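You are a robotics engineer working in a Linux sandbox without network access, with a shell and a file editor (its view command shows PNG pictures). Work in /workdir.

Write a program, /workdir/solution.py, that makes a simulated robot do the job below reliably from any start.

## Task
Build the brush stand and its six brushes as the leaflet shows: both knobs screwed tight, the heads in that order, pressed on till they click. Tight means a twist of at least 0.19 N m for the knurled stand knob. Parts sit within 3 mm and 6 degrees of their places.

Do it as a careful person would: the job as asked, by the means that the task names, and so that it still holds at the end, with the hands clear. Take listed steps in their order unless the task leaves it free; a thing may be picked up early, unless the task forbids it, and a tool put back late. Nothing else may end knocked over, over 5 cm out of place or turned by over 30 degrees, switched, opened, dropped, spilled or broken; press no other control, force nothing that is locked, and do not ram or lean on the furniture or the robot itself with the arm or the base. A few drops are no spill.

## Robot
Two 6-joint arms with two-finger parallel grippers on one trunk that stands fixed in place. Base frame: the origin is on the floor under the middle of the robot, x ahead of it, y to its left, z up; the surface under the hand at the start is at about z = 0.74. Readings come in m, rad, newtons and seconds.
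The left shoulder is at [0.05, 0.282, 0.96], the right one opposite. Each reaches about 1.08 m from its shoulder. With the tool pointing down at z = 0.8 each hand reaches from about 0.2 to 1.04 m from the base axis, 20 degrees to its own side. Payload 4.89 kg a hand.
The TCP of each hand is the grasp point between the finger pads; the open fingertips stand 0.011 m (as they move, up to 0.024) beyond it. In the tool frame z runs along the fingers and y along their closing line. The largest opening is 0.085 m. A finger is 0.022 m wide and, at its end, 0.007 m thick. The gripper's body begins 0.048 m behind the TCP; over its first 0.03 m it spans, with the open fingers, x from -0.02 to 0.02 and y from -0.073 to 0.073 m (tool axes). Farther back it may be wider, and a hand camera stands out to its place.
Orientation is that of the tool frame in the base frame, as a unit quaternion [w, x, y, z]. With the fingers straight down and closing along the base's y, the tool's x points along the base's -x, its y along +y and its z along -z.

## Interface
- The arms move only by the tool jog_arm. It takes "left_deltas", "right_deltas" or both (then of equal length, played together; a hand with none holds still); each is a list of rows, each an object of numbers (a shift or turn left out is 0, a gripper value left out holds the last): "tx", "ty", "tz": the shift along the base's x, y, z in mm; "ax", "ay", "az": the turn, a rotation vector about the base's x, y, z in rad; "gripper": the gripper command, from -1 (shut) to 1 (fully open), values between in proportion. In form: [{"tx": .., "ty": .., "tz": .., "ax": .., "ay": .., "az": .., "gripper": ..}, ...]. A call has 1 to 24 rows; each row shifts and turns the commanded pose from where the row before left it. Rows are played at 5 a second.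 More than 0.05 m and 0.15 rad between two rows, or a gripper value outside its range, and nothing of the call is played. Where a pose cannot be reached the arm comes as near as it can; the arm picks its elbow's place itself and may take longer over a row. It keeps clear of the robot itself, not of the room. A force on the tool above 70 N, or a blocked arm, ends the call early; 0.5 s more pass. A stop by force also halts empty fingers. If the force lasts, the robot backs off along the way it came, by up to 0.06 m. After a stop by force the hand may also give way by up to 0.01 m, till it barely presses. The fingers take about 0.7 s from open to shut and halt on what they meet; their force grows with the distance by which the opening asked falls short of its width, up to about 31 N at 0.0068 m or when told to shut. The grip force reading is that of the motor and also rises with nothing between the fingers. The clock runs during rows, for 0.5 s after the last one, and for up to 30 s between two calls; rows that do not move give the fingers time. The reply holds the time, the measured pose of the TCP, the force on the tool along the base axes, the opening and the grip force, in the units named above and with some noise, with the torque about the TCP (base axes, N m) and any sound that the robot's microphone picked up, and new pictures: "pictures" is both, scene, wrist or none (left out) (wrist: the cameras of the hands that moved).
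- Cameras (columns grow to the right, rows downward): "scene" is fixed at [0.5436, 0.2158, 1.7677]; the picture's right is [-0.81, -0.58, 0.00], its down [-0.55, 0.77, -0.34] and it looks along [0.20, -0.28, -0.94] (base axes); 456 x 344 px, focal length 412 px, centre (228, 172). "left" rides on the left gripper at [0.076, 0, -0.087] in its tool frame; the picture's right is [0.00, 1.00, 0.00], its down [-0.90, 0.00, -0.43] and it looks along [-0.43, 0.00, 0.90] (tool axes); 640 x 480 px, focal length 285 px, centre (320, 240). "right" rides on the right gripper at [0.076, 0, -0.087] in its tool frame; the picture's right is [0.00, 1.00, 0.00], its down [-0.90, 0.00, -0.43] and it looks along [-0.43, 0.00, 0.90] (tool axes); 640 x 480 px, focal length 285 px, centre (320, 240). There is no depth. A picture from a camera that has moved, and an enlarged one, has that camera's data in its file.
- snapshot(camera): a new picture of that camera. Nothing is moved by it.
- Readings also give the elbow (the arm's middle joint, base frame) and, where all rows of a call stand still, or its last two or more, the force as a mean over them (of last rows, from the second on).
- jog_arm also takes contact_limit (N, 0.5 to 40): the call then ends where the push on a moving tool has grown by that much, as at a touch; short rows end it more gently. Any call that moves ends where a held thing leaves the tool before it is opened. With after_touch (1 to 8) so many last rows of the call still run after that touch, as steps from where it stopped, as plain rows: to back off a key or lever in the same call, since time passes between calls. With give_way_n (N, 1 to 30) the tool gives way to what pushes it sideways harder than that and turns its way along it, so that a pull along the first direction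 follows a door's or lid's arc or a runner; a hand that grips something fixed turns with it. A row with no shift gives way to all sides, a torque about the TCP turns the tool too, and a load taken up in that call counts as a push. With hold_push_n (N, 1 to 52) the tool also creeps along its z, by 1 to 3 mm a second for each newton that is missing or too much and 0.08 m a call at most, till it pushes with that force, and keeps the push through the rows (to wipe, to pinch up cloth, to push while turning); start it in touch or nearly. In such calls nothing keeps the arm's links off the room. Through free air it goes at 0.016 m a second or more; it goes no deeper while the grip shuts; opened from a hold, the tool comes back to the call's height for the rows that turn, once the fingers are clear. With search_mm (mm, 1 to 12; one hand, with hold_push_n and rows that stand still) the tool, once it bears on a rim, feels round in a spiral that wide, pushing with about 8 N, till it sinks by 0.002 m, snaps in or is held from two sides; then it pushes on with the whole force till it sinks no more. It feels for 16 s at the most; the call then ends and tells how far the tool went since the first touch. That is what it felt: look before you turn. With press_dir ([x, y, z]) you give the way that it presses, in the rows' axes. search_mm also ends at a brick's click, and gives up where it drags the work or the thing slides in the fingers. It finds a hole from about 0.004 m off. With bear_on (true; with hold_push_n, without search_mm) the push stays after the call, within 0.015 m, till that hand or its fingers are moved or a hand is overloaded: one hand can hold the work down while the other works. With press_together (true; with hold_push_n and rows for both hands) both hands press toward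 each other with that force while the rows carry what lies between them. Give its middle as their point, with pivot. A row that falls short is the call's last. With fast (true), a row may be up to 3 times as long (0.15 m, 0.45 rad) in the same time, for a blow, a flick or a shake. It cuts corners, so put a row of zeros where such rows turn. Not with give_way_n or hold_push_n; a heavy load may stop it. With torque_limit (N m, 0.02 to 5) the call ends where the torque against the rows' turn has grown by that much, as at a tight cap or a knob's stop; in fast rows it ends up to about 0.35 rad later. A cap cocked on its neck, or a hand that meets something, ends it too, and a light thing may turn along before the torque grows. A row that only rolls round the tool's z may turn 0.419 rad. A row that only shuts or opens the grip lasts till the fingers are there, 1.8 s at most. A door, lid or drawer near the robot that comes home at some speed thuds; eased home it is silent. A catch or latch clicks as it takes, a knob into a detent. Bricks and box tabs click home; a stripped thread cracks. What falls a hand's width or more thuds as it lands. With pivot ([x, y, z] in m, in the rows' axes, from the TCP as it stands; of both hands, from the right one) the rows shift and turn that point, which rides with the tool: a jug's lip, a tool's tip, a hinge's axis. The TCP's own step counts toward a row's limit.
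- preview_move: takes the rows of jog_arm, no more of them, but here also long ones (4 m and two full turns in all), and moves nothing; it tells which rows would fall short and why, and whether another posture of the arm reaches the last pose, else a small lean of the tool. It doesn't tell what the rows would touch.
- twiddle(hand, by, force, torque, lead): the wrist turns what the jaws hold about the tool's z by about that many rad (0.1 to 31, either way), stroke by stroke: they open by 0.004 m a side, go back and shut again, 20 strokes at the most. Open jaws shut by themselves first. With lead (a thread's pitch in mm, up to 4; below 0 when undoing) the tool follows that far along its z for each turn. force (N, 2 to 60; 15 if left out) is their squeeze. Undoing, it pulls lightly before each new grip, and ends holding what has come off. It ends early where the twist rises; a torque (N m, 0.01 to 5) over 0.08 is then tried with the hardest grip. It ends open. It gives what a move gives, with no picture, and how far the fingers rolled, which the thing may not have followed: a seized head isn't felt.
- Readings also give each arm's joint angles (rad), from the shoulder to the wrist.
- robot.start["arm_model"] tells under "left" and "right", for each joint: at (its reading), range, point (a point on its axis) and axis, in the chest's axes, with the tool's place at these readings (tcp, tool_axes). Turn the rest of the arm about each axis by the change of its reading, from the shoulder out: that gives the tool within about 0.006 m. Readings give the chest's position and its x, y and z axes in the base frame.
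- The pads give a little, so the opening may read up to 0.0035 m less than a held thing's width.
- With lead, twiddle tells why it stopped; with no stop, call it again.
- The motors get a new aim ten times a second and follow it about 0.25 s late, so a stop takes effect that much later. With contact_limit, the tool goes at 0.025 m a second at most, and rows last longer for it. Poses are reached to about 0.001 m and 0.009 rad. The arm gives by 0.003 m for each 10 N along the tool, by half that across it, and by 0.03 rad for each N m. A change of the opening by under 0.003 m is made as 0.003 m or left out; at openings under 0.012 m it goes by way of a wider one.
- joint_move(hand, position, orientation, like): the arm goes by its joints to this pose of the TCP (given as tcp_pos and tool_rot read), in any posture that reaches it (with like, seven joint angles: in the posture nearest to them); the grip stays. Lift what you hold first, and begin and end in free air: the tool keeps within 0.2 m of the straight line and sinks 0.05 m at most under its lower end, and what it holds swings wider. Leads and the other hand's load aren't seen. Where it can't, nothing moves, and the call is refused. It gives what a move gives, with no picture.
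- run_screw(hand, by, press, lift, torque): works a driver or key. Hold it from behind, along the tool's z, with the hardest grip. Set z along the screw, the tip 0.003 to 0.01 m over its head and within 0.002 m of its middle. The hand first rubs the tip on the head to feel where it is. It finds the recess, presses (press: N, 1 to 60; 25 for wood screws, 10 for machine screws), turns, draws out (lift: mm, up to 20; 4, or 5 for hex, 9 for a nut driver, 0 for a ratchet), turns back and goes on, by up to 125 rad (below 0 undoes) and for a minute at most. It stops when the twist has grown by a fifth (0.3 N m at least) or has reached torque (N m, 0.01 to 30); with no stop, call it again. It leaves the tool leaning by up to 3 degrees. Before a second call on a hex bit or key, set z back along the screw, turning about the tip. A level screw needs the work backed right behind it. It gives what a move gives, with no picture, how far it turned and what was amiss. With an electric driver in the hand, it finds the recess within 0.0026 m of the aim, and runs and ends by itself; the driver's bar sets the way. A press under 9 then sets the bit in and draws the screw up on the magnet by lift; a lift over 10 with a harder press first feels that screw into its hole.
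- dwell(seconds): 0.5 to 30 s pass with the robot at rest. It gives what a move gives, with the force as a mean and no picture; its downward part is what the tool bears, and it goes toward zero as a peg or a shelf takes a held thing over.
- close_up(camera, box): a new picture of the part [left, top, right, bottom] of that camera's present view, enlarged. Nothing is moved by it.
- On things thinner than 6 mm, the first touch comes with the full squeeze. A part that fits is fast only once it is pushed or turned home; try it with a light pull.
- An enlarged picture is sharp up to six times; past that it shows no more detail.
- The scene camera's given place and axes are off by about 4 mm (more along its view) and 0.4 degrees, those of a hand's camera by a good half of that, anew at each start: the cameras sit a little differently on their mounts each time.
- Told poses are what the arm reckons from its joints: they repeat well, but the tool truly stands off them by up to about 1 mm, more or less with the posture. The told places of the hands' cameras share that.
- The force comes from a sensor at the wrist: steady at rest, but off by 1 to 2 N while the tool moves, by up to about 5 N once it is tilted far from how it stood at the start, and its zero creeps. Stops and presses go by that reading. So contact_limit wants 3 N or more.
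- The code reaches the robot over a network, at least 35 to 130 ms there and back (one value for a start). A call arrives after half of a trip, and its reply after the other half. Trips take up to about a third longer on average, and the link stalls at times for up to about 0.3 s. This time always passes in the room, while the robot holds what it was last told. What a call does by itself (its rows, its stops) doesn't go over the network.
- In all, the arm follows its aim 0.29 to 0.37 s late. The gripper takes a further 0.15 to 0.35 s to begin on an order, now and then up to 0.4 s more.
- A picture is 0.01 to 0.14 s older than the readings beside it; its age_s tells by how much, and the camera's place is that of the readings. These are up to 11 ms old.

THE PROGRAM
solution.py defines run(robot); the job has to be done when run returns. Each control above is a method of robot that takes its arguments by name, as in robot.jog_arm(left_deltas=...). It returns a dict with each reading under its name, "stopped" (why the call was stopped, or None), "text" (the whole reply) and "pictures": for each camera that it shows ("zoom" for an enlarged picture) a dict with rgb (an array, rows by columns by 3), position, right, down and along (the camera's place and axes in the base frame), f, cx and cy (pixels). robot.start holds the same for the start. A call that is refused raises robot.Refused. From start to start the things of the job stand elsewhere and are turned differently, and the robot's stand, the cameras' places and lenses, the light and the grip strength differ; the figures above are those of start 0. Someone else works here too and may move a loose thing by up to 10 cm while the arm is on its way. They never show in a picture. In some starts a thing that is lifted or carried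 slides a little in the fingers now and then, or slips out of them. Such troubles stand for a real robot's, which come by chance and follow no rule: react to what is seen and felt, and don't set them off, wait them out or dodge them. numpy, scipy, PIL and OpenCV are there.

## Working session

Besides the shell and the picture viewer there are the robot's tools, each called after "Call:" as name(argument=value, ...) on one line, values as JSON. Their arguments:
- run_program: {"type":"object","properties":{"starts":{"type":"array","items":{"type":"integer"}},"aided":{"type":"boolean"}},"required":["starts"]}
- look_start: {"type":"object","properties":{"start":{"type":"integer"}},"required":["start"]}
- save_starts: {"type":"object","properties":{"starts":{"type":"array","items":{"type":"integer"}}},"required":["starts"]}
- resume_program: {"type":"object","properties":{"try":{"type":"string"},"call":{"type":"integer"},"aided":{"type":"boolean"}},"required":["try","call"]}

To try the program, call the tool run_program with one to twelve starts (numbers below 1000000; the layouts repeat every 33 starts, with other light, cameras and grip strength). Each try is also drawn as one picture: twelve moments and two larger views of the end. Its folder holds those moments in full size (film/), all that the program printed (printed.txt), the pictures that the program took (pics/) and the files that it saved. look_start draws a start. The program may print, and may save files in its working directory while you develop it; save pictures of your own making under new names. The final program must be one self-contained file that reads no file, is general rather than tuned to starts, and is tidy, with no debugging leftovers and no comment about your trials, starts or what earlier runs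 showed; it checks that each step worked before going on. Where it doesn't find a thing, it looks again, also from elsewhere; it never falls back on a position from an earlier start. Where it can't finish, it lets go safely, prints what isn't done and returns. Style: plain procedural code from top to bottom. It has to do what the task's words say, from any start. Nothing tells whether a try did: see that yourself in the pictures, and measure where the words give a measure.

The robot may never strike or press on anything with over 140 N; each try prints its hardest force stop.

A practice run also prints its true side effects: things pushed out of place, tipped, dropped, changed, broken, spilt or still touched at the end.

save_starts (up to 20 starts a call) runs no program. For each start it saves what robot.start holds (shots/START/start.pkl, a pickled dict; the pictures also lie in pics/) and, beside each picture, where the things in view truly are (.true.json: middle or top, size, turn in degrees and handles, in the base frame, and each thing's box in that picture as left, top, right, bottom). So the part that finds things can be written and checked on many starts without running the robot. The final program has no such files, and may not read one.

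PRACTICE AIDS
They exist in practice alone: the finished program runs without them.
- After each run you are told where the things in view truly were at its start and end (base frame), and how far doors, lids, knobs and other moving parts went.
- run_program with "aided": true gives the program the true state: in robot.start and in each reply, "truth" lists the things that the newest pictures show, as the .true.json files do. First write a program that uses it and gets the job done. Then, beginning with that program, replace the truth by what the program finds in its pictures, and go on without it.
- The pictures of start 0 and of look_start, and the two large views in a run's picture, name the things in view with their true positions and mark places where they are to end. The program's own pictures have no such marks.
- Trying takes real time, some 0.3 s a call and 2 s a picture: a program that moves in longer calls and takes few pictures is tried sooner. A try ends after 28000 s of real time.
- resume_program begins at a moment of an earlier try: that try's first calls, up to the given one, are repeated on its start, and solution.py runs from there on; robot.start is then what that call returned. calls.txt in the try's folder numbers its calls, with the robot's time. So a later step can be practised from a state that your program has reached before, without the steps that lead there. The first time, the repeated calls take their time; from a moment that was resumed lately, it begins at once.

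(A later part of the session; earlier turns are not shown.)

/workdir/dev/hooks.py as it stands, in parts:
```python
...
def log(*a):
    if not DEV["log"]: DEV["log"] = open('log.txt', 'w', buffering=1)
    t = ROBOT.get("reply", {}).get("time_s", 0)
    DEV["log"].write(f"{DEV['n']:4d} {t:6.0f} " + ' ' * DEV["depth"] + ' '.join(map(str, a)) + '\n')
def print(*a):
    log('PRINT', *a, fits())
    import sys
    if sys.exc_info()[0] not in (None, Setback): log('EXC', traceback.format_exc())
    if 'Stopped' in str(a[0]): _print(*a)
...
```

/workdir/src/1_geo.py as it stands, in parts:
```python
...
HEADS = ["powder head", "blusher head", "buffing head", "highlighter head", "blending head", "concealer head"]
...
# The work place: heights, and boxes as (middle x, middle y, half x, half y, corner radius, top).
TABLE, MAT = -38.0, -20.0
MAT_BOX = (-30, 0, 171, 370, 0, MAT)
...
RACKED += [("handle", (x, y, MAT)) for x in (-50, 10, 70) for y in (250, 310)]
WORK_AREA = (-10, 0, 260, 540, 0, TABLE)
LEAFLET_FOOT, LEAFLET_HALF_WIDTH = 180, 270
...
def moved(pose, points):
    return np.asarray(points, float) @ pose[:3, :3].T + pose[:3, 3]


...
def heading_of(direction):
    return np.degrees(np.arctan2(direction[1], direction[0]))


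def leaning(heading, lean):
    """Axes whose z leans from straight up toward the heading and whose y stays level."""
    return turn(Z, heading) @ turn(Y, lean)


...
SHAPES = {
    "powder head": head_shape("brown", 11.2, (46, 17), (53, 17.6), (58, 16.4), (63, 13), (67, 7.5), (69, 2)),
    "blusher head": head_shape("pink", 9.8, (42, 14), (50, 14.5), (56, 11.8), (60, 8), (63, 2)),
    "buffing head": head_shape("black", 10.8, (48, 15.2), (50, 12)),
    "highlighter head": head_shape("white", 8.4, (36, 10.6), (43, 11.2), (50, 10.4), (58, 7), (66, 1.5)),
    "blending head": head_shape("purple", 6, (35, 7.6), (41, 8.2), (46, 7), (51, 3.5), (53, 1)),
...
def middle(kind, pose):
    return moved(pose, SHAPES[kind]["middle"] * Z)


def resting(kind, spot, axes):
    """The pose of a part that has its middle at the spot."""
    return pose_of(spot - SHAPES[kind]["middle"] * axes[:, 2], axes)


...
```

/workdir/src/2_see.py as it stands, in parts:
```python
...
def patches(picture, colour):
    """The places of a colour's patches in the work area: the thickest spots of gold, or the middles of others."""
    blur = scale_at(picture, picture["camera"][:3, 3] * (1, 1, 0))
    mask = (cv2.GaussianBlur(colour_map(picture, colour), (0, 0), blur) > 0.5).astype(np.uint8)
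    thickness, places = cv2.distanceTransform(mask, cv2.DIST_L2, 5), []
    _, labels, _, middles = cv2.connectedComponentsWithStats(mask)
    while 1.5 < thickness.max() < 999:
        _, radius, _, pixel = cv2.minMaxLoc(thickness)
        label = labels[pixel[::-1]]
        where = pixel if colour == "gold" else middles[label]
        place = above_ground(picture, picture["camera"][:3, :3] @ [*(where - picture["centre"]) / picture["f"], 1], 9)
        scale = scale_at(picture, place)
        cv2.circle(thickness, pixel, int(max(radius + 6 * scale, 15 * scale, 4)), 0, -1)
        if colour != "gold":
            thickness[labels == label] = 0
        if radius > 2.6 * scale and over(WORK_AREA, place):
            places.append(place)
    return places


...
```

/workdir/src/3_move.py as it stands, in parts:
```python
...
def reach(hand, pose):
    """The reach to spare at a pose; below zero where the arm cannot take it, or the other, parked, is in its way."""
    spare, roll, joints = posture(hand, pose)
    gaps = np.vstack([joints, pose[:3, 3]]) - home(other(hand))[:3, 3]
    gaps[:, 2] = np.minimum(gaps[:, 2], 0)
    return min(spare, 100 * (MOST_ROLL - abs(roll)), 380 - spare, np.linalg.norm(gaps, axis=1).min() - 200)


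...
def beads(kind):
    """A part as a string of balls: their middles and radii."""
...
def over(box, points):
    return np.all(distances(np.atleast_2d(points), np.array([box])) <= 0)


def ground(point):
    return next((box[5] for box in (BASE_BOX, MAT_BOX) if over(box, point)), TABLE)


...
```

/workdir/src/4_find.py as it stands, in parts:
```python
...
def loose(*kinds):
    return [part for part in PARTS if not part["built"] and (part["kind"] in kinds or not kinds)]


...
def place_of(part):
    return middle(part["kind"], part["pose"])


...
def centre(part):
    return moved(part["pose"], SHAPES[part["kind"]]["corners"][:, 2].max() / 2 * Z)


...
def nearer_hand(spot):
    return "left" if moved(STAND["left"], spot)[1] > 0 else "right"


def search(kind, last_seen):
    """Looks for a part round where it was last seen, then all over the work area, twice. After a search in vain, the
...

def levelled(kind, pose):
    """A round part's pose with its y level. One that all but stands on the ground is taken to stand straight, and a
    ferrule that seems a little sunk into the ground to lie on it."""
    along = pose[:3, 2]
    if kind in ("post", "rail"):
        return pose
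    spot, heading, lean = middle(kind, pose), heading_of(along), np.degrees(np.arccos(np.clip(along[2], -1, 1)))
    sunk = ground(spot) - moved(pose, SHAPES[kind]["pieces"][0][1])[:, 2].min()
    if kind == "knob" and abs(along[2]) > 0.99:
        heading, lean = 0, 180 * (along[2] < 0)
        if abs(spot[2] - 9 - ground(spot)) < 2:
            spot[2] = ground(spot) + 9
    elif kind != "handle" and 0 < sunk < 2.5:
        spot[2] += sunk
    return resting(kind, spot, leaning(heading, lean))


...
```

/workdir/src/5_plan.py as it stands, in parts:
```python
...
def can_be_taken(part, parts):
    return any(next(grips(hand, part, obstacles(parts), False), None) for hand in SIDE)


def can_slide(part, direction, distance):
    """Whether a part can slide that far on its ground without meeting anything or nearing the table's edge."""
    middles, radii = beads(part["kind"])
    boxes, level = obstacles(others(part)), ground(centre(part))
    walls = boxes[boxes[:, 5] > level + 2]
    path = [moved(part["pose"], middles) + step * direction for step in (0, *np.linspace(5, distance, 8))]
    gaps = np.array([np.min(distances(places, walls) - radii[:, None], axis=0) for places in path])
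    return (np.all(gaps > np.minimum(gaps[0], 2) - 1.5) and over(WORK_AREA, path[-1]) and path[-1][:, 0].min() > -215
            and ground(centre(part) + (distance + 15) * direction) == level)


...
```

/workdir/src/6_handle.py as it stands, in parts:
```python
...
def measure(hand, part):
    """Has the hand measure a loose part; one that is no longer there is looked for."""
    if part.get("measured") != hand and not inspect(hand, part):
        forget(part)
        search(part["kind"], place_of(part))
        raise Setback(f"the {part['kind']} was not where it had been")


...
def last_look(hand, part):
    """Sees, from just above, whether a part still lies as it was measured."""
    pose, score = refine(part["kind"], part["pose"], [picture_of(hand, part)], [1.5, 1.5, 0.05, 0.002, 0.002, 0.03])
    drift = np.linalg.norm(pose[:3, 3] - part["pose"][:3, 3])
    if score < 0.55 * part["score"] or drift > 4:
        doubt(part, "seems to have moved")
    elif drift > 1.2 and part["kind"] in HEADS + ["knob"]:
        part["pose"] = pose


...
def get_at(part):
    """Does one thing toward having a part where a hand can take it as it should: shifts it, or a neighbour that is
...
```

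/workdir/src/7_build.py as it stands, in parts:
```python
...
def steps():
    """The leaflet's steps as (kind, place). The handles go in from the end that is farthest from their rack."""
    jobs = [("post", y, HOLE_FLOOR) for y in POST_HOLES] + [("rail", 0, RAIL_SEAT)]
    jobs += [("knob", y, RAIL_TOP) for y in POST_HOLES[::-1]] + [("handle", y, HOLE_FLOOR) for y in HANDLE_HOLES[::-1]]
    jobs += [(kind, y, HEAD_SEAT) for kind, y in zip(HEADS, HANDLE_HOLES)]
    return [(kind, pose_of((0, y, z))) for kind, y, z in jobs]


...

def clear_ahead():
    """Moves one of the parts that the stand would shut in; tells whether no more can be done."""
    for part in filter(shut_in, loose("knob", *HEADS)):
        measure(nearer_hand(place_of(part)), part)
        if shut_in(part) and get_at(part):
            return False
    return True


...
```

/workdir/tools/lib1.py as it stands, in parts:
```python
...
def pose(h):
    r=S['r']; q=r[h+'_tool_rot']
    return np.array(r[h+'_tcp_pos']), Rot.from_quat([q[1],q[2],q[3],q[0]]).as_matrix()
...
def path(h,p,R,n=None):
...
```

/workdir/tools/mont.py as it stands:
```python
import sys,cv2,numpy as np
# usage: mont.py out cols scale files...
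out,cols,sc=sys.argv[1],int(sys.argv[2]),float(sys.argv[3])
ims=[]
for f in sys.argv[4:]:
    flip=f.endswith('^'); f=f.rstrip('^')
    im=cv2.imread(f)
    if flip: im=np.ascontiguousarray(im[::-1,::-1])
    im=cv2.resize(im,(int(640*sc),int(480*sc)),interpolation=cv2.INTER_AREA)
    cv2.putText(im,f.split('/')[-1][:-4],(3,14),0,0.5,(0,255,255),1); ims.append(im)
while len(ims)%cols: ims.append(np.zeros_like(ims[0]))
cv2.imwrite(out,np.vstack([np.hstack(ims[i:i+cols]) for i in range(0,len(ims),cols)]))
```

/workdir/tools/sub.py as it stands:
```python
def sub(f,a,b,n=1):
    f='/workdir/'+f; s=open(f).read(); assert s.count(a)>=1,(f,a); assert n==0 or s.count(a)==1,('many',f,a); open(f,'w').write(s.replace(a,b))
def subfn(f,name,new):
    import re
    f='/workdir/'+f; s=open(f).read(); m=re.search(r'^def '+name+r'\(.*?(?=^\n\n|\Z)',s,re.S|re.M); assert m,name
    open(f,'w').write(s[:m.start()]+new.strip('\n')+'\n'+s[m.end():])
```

View /workdir/v/m.png

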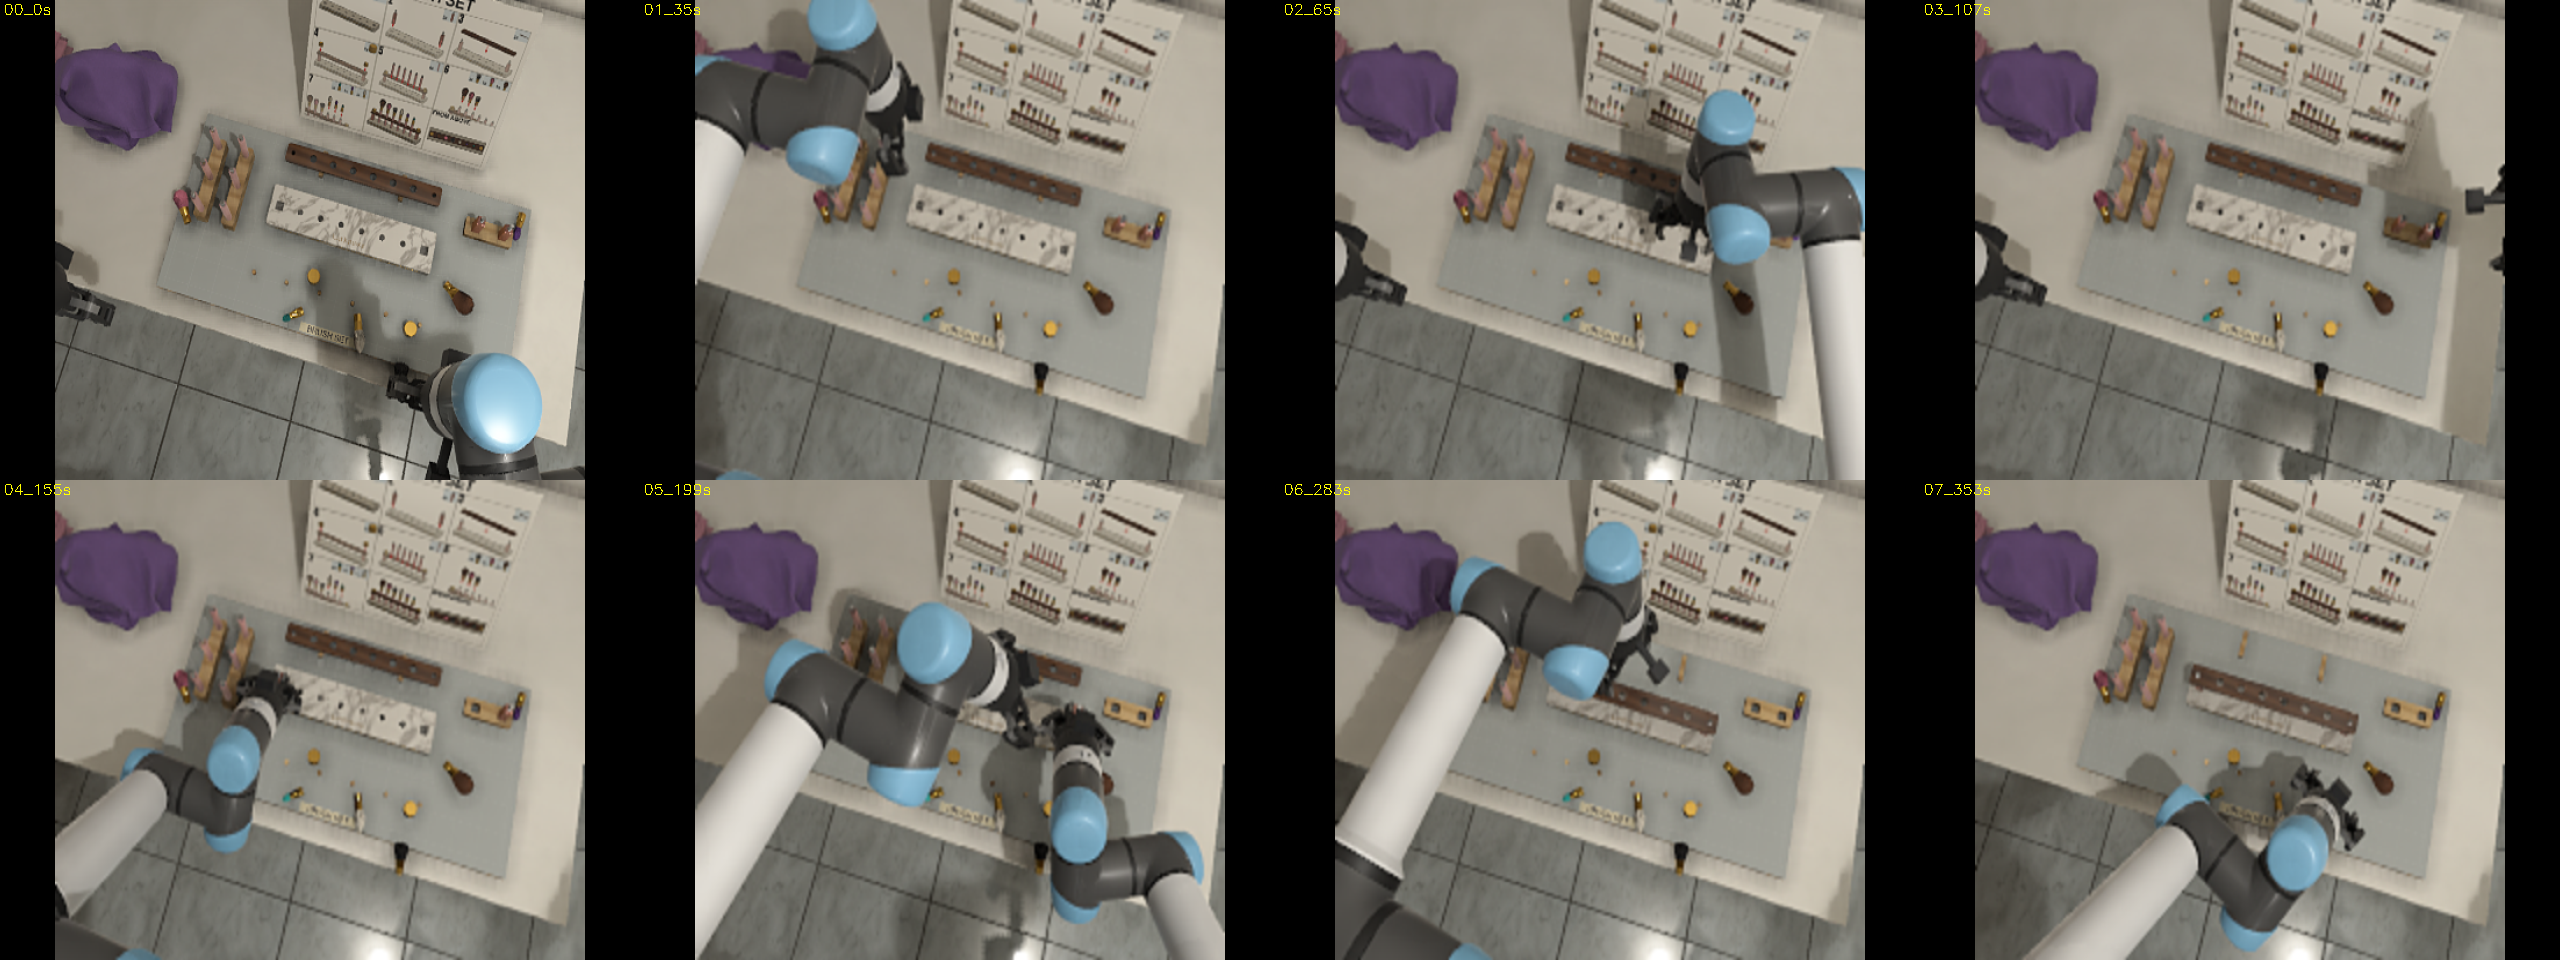

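```bash
cd /workdir; python3 tools/mont.py v/m.png 4 0.7 runs/049_start1017/film/08*.png runs/049_start1017/film/09*.png runs/049_start1017/film/1[01]*.png; grep -h "  part " runs/0[34]*/log.txt | awk '{for(i=1;i<=NF;i++) if ($i ~ /^\[/) {s=$i; if (s=="[") s=$(i+1); gsub(/\[/,"",s); if (s+0 < -195) print $0; break}}' | cut -c12-100 | sort | awk '{k=$2$3 int(substr($5,2)/5)} !seen[k]++' | head -20
```

```text
   part blending head 0.81 [-197.5   26.9  -12.2] h-43 l85.9
   part blending head 0.88 [-218.   128.6  -30.1] h-75 l85.9
   part blending head 0.89 [-231.4  -43.3  -28.8] h-77 l91.4
   part blending head 0.91 [-201.9 -176.5  -11.8] h-14 l87.2
   part blending head 0.91 [-209.4   83.2  -11.1] h39 l90.3
   part blending head 0.94 [-210.2   83.4  -10.9] h39 l90.8
   part blusher head 0.74 [-250.2  -25.   -31.8] h-14 l78.7
   part blusher head 0.78 [-213.9  245.5  -30.4] h53 l84.2
   part blusher head 0.78 [-217.6  227.5  -30.3] h28 l84.2
   part buffing head 0.61 [-251.4 -162.4  -31.5] h8 l80.6
   part buffing head 0.62 [-198.1   -3.3  -30.9] h-133 l82.4
   part buffing head 0.87 [-210.4  148.7  -13.3] h-42 l81.1
   part concealer head 0.90 [-234.8  -18.9  -28.8] h70 l90.9
   part concealer head 0.97 [-213.1  269.3  -11.3] h-35 l88.8
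   part concealer head 0.98 [-235.8  -18.6  -29.1] h71 l89.8
   part highlighter head 0.73 [-225.1 -170.3  -30.6] h-107 l84.3
   part highlighter head 0.79 [-197.4  176.6  -12.2] h65 l85.1
   part highlighter head 0.80 [-200.   169.3  -12.2] h-0 l85.5
   part highlighter head 0.84 [-208.1   91.8  -30.3] h112 l85.6
   part highlighter head 0.89 [-215.   -70.   -12.8] h-16 l83.0
```

View /workdir/v/m.png

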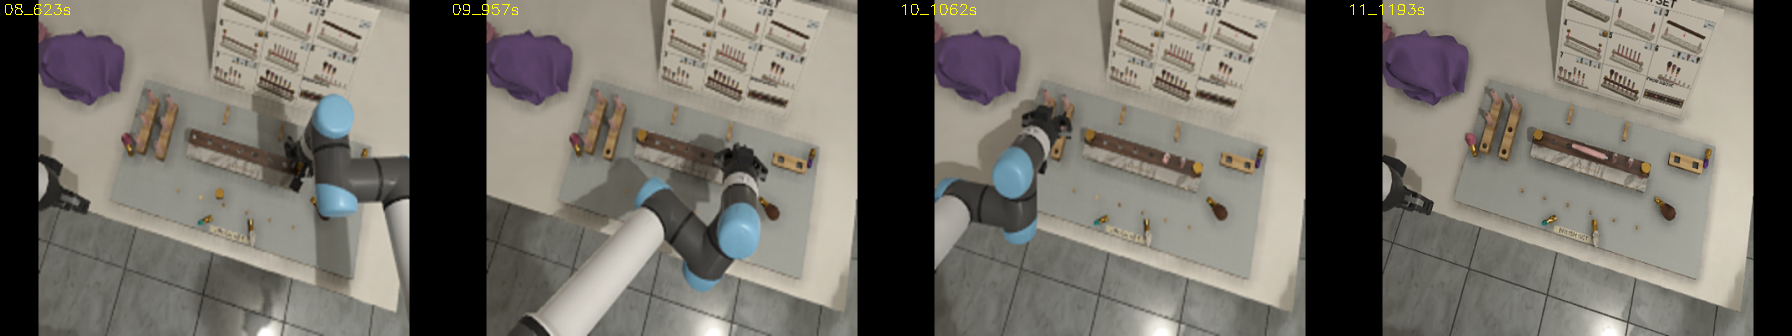

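```bash
cd /workdir; grep -n "HEARD" runs/049_start1017/log.txt | head -5 | cut -c1-200; awk '$2>320 && $2<640' runs/049_start1017/log.txt | cut -c1-170 | head -40
```

```text
86: 277    623   HEARD heard: thud, thud
 207    322 PRINT Setback: dropped 
 207    322 recover 
 211    329  inspect -> right knob False 0.00 [  -0.1 -155.1   93.2] h60 l0.3 
 211    329  search knob [  -0.1 -155.   102.2]
 218    331  search -> ['[-101.7   52.8  -19.8] h75 l0.8', '[-110.3 -163.7   -8. ] h-3 l84.9'] 
 218    331 PRINT Setback: the knob was not where it had been 
 218    331 recover 
 218    331 fit knob y-155 ======
 218    331  plan_fitting -> ['left', 'right'] None 
 222    340  inspect -> right knob True 1.00 [ -93.9 -164.7   -7.2] h177 l86.7 
 222    340  plan_fitting -> ['right'] None 
 222    340  plan_fitting -> ['left'] None 
 222    340  get_at knob
 222    340   plan_shifting -> knob ['left', 'right'] left cost2.0 tcp[-16.6  -2.9  25.8] tilt55 held25.5 w40 cpu4.1
 227    356   inspect -> left knob True 1.00 [ -94.1 -164.7   -7.3] h177 l86.7 
 227    356   plan_shifting -> knob ['left'] left cost2.0 tcp[-16.6  -2.9  25.8] tilt55 held25.5 w40 
 232    368   grasp -> 0.99[0.  0.1 0. ]0.0 open25.7 tool[-118.5 -160.4   10.2] z[ 51.6 -16.8 -84. ] y[  4.3  98.5 -17. ] 
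 234    369   grip  0.63[-0.  -0.5 -0.3]0.0 
 238    380   set_down -> knob [-164.7 -189.5  -20. ] h0 l0.0 for [-165.  -189.3  -19. ] h0 l0.0 
 238    380 fit -> False cpu7.5
 238    380 fit knob y-155 ======
 244    394  inspect -> right knob True 0.98 [-163.2 -190.8  -20. ] h0 l0.0 
 244    394  plan_fitting -> ['right'] right cost0.2 tcp[-0.  0. 29.] tilt0 held25.5 w40 
 248    400   inspect -> right stud True 0.95 [   0.1 -155.4   52.4] h121 l0.0 
 248    400  sighted -> [   0.1 -155.4   53. ] h0 l0.0 
 253    410  grasp -> 0.97[-1.1 -0.1  0. ]0.0 open25.7 tool[-162.7 -191.3    9.6] z[   0.2    0.8 -100. ] y[ -0.1 100.    0.8] 
 255    412  grip  0.97[-0.  -0.3 -1.4]0.0 
 257    415  grip  0.99[-0.  -0.6 -1.1]0.0 
 261    421  press -> [   0.8 -155.4   62.7] h90 l0.2 F[-0.9  0.6  5.3] open25.7 
 263    422  grip  0.91[-0.  -0.5 -1.7]0.0 
 266    427  press -> [   0.4 -155.2   61.5] h162 l0.4 F[-0.6  1.1  0. ] open25.7 
 267    495   STOP twiddle None | time_s: 494.7
 271    502   nip -> False 0.21 
 272    567   STOP twiddle None | time_s: 567.3
 276    575   nip -> False 0.21 
 277    623   HEARD heard: thud, thud
 277    623   STOP twiddle the twist at the wrist rose to the torque asked for | time_s: 622.8
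 281    628   nip -> True 0.21 
 285    636   nip -> False 0.34 
 285    636  screw_tight -> True tool[  -0.6 -155.2   83.1] z[  -2.1   -0.5 -100. ] y[27.8 96.  -1.1] 
```

```bash
cd /workdir; cat > /tmp/creep.py <<'E'
import re,glob,numpy as np
rows=[]
for f in sorted(glob.glob('runs/0[34]*/log.txt')):
    first={}
    for l in open(f):
        m=re.search(r'  part (\w+ head) ([\d.]+) \[(.*?)\] h(-?\d+) l([\d.]+)',l)
        if m: first[m[1]]=(np.array(m[3].split(),float),float(m[4]),float(m[5]))
        m=re.search(r'^\s*\d+\s+(\d+)\s+inspect -> \w+ (\w+ head) (True|False) [\d.]+ \[(.*?)\] h(-?\d+) l([\d.]+)',l)
        if m and m[2] in first:
            p,h,ln=first.pop(m[2]); q=np.array(m[4].split(),float)
            rows.append((f.split('/')[1],m[2],int(m[1]),m[3],p,h,q-p))
d=np.array([np.hypot(*r[6][:2]) for r in rows]); print(len(d),np.percentile(d,[50,75,90,95,99,100]).round(1))
for r in rows:
    if np.hypot(*r[6][:2])>6 or r[3]=='False' or r[4][0]<-222: print(r[0],int(r[0].split('start')[1])%33,*r[1:4],r[4].round(),r[5],r[6].round(1))
E
python3 /tmp/creep.py
```

```text
403 [ 1.2  2.2  3.1  4.3 13.  24.5]
030_start14 14 concealer head 1645 True [-234.  -19.  -29.] 71.0 [-0.7 -0.5  0.2]
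030_start15 15 blending head 1431 True [-231.  -44.  -29.] -77.0 [-1.5  0.2 -0.9]
030_start24 24 blending head 1352 True [-220.  -64.  -30.] -7.0 [-0.2  9.2 16.3]
034_start37 4 blusher head 1060 True [-250.  -25.  -32.] -13.0 [-13.    0.2  -0.5]
034_start59 26 buffing head 1241 True [ 129. -391.  -31.] 98.0 [-8.7  5.9 16.5]
034_start59 26 concealer head 1573 False [ -69. -148.  -12.] -116.0 [0. 0. 0.]
040_start1 1 blusher head 99 False [-11. 375. -31.] 25.0 [0. 0. 0.]
040_start59 26 buffing head 1372 True [ 128. -390.  -31.] 97.0 [-7.8  5.5 16.5]
042_start352 22 blusher head 1247 True [ -4. 345. -13.] 107.0 [-7.1  6.1  7.9]
042_start355 25 highlighter head 1649 True [-225. -170.  -31.] -107.0 [ 1.  -0.1  1. ]
042_start360 30 blusher head 1133 True [107. 424. -32.] -79.0 [ 2.1 -7.1  0.8]
044_start1 1 powder head 1101 True [-252.  -65.  -32.] 0.0 [7.5 0.2 0.8]
044_start1 1 blusher head 1151 True [-31. 358. -12.] 28.0 [ 19.3  15.1 -17.2]
044_start357 27 buffing head 1276 True [-251. -162.  -31.] 8.0 [-9.1  1.6  1.2]
044_start37 4 blusher head 1232 True [-250.  -25.  -32.] -14.0 [-15.1  -0.3  -1.4]
044_start402 6 buffing head 1408 True [-197.  -16.  -30.] -144.0 [-0.6  7.8 19.7]
045_start674 14 concealer head 1905 True [-235.  -19.  -29.] 70.0 [-0.7 -1.2 -0.4]
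045_start675 15 blending head 1485 True [-231.  -43.  -29.] -77.0 [-1.3 -0.4 -0.6]
045_start684 24 blending head 1547 True [-232.  -45.  -29.] -7.0 [12.7 -9.6 14. ]
047_start991 1 powder head 1284 True [-252.  -65.  -32.] 1.0 [6.6 0.3 0.1]
047_start994 4 blusher head 1238 True [-251.  -28.  -32.] 3.0 [-13.    3.5  -1.1]
047_start996 6 buffing head 1238 True [-196.  -16.  -30.] -144.0 [-1.4  8.5 19.5]
049_start1016 26 buffing head 1318 True [ 128. -390.  -31.] 97.0 [-8.   5.8 17.3]
```

```bash
cd /workdir; cp -r src dev/src_049; cat > /tmp/e.py <<'E'
exec(open('/workdir/tools/sub.py').read())
subfn('src/4_find.py','levelled','''def levelled(kind, pose):
    """The pose of a round part or a lying post, with its y level. A knob that all but stands on the ground is taken
    to stand straight, and a part that seems a little sunk into the ground to lie on it."""
    along = pose[:3, 2]
    if kind == "rail" or kind == "post" and along[2] > 0.7:
        return pose
    spot, axes = middle(kind, pose), leaning(heading_of(along), np.degrees(np.arccos(np.clip(along[2], -1, 1))))
    sunk = ground(spot) - moved(resting(kind, spot, axes), SHAPES[kind]["pieces"][0][1])[:, 2].min()
    if kind == "knob" and abs(along[2]) > 0.99:
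        axes = leaning(0, 180 * (along[2] < 0))
        if abs(spot[2] - 9 - ground(spot)) < 2:
            spot[2] = ground(spot) + 9
    elif kind != "handle" and 0 < sunk < 2.5:
        spot[2] += sunk
    return resting(kind, spot, axes)
''')
sub('src/6_handle.py','if score < 0.55 * part["score"] or drift > 4:','if score < min(0.55 * part["score"], 0.35) or drift > 4:')
sub('src/1_geo.py','TABLE, MAT = -38.0, -20.0','TABLE, MAT, TABLE_EDGE = -38.0, -20.0, -256.0')
sub('src/1_geo.py','WORK_AREA = (-10, 0, 260, 540, 0, TABLE)','WORK_AREA = (-25, 0, 245, 540, 0, TABLE)')
sub('src/5_plan.py','''    return (np.all(gaps > np.minimum(gaps[0], 2) - 1.5) and over(WORK_AREA, path[-1]) and path[-1][:, 0].min() > -215
            and ground(centre(part) + (distance + 15) * direction) == level)''','''    return (np.all(gaps > np.minimum(gaps[0], 2) - 1.5) and over(WORK_AREA, path[-1])
            and path[-1][:, 0].min() > TABLE_EDGE + 40 and ground(centre(part) + (distance + 15) * direction) == level)''')
subfn('src/7_build.py','shut_in','''def at_risk(part):
    """Whether a part could roll off the table, or the growing stand would put it out of the hands' reach."""
    x, y, _ = centre(part)
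    near_edge = moved(part["pose"], beads(part["kind"])[0])[:, 0].min() < TABLE_EDGE + 15
    stand = [{"kind": kind, "pose": pose} for kind, pose in steps()
             if part["kind"] in HEADS or kind in ("post", "rail")]
    return near_edge or x > 0 and abs(y) < 190 or not can_be_taken(part, stand)
''')
subfn('src/7_build.py','clear_ahead','''def clear_ahead():
    """Moves one of the parts that are at risk to a free place; tells whether no more can be done."""
    for part in filter(at_risk, loose("knob", *HEADS)):
        measure(nearer_hand(place_of(part)), part)
        if at_risk(part) and get_at(part):
            return False
    return True
''')
E
python3 /tmp/e.py; diff -r dev/src_049 src | head -90; grep -h "  part " runs/0[34]*/log.txt | sed 's/.*\[ *//' | awk '{print $1}' | sort -n | tail -3
```

```text
diff -r dev/src_049/1_geo.py src/1_geo.py
37c37
< TABLE, MAT = -38.0, -20.0
---
> TABLE, MAT, TABLE_EDGE = -38.0, -20.0, -256.0
47c47
< WORK_AREA = (-10, 0, 260, 540, 0, TABLE)
---
> WORK_AREA = (-25, 0, 245, 540, 0, TABLE)
diff -r dev/src_049/4_find.py src/4_find.py
222,223c222,223
<     """A round part's pose with its y level. One that all but stands on the ground is taken to stand straight, and a
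<     ferrule that seems a little sunk into the ground to lie on it."""
---
>     """The pose of a round part or a lying post, with its y level. A knob that all but stands on the ground is taken
>     to stand straight, and a part that seems a little sunk into the ground to lie on it."""
225c225
<     if kind in ("post", "rail"):
---
>     if kind == "rail" or kind == "post" and along[2] > 0.7:
227,228c227,228
<     spot, heading, lean = middle(kind, pose), heading_of(along), np.degrees(np.arccos(np.clip(along[2], -1, 1)))
<     sunk = ground(spot) - moved(pose, SHAPES[kind]["pieces"][0][1])[:, 2].min()
---
>     spot, axes = middle(kind, pose), leaning(heading_of(along), np.degrees(np.arccos(np.clip(along[2], -1, 1))))
>     sunk = ground(spot) - moved(resting(kind, spot, axes), SHAPES[kind]["pieces"][0][1])[:, 2].min()
230c230
<         heading, lean = 0, 180 * (along[2] < 0)
---
>         axes = leaning(0, 180 * (along[2] < 0))
235c235
<     return resting(kind, spot, leaning(heading, lean))
---
>     return resting(kind, spot, axes)
diff -r dev/src_049/5_plan.py src/5_plan.py
177,178c177,178
<     return (np.all(gaps > np.minimum(gaps[0], 2) - 1.5) and over(WORK_AREA, path[-1]) and path[-1][:, 0].min() > -215
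<             and ground(centre(part) + (distance + 15) * direction) == level)
---
>     return (np.all(gaps > np.minimum(gaps[0], 2) - 1.5) and over(WORK_AREA, path[-1])
>             and path[-1][:, 0].min() > TABLE_EDGE + 40 and ground(centre(part) + (distance + 15) * direction) == level)
diff -r dev/src_049/6_handle.py src/6_handle.py
46c46
<     if score < 0.55 * part["score"] or drift > 4:
---
>     if score < min(0.55 * part["score"], 0.35) or drift > 4:
diff -r dev/src_049/7_build.py src/7_build.py
156,157c156,157
< def shut_in(part):
<     """Whether the growing stand would rise in front of a part, or put it out of the hands' reach in another way."""
---
> def at_risk(part):
>     """Whether a part could roll off the table, or the growing stand would put it out of the hands' reach."""
158a159
>     near_edge = moved(part["pose"], beads(part["kind"])[0])[:, 0].min() < TABLE_EDGE + 15
161c162
<     return x > 0 and abs(y) < 190 or not can_be_taken(part, stand)
---
>     return near_edge or x > 0 and abs(y) < 190 or not can_be_taken(part, stand)
165,166c166,167
<     """Moves one of the parts that the stand would shut in; tells whether no more can be done."""
<     for part in filter(shut_in, loose("knob", *HEADS)):
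---
>     """Moves one of the parts that are at risk to a free place; tells whether no more can be done."""
>     for part in filter(at_risk, loose("knob", *HEADS)):
168c169
<         if shut_in(part) and get_at(part):
---
>         if at_risk(part) and get_at(part):
198.9
199.8
199.9
```

```bash
cd /workdir; cat > /tmp/e.py <<'E'
exec(open('/workdir/tools/sub.py').read())
sub('src/1_geo.py','WORK_AREA = (-25, 0, 245, 540, 0, TABLE)','WORK_AREA = (-10, 0, 260, 540, 0, TABLE)')
sub('src/2_see.py','''        if radius > 2.6 * scale and over(WORK_AREA, place):
''','''        # The leaflet's drawings would pass for posts and handles.
        drawn = colour != "gold" and place[0] > LEAFLET_FOOT + 40
        if radius > 2.6 * scale and over(WORK_AREA, place) and not drawn:
''')
sub('src/5_plan.py','''    return (np.all(gaps > np.minimum(gaps[0], 2) - 1.5) and over(WORK_AREA, path[-1])
            and path[-1][:, 0].min() > TABLE_EDGE + 40 and ground(centre(part) + (distance + 15) * direction) == level)''','''    safe = over(WORK_AREA, path[-1]) and path[-1][:, 0].min() > TABLE_EDGE + 40
    free = np.all(gaps > np.minimum(gaps[0], 2) - 1.5)
    return safe and free and ground(centre(part) + (distance + 15) * direction) == level''')
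E
python3 /tmp/e.py; tools/build.sh dev; awk 'length>120' src/*.py
```

```text
(no output)
```

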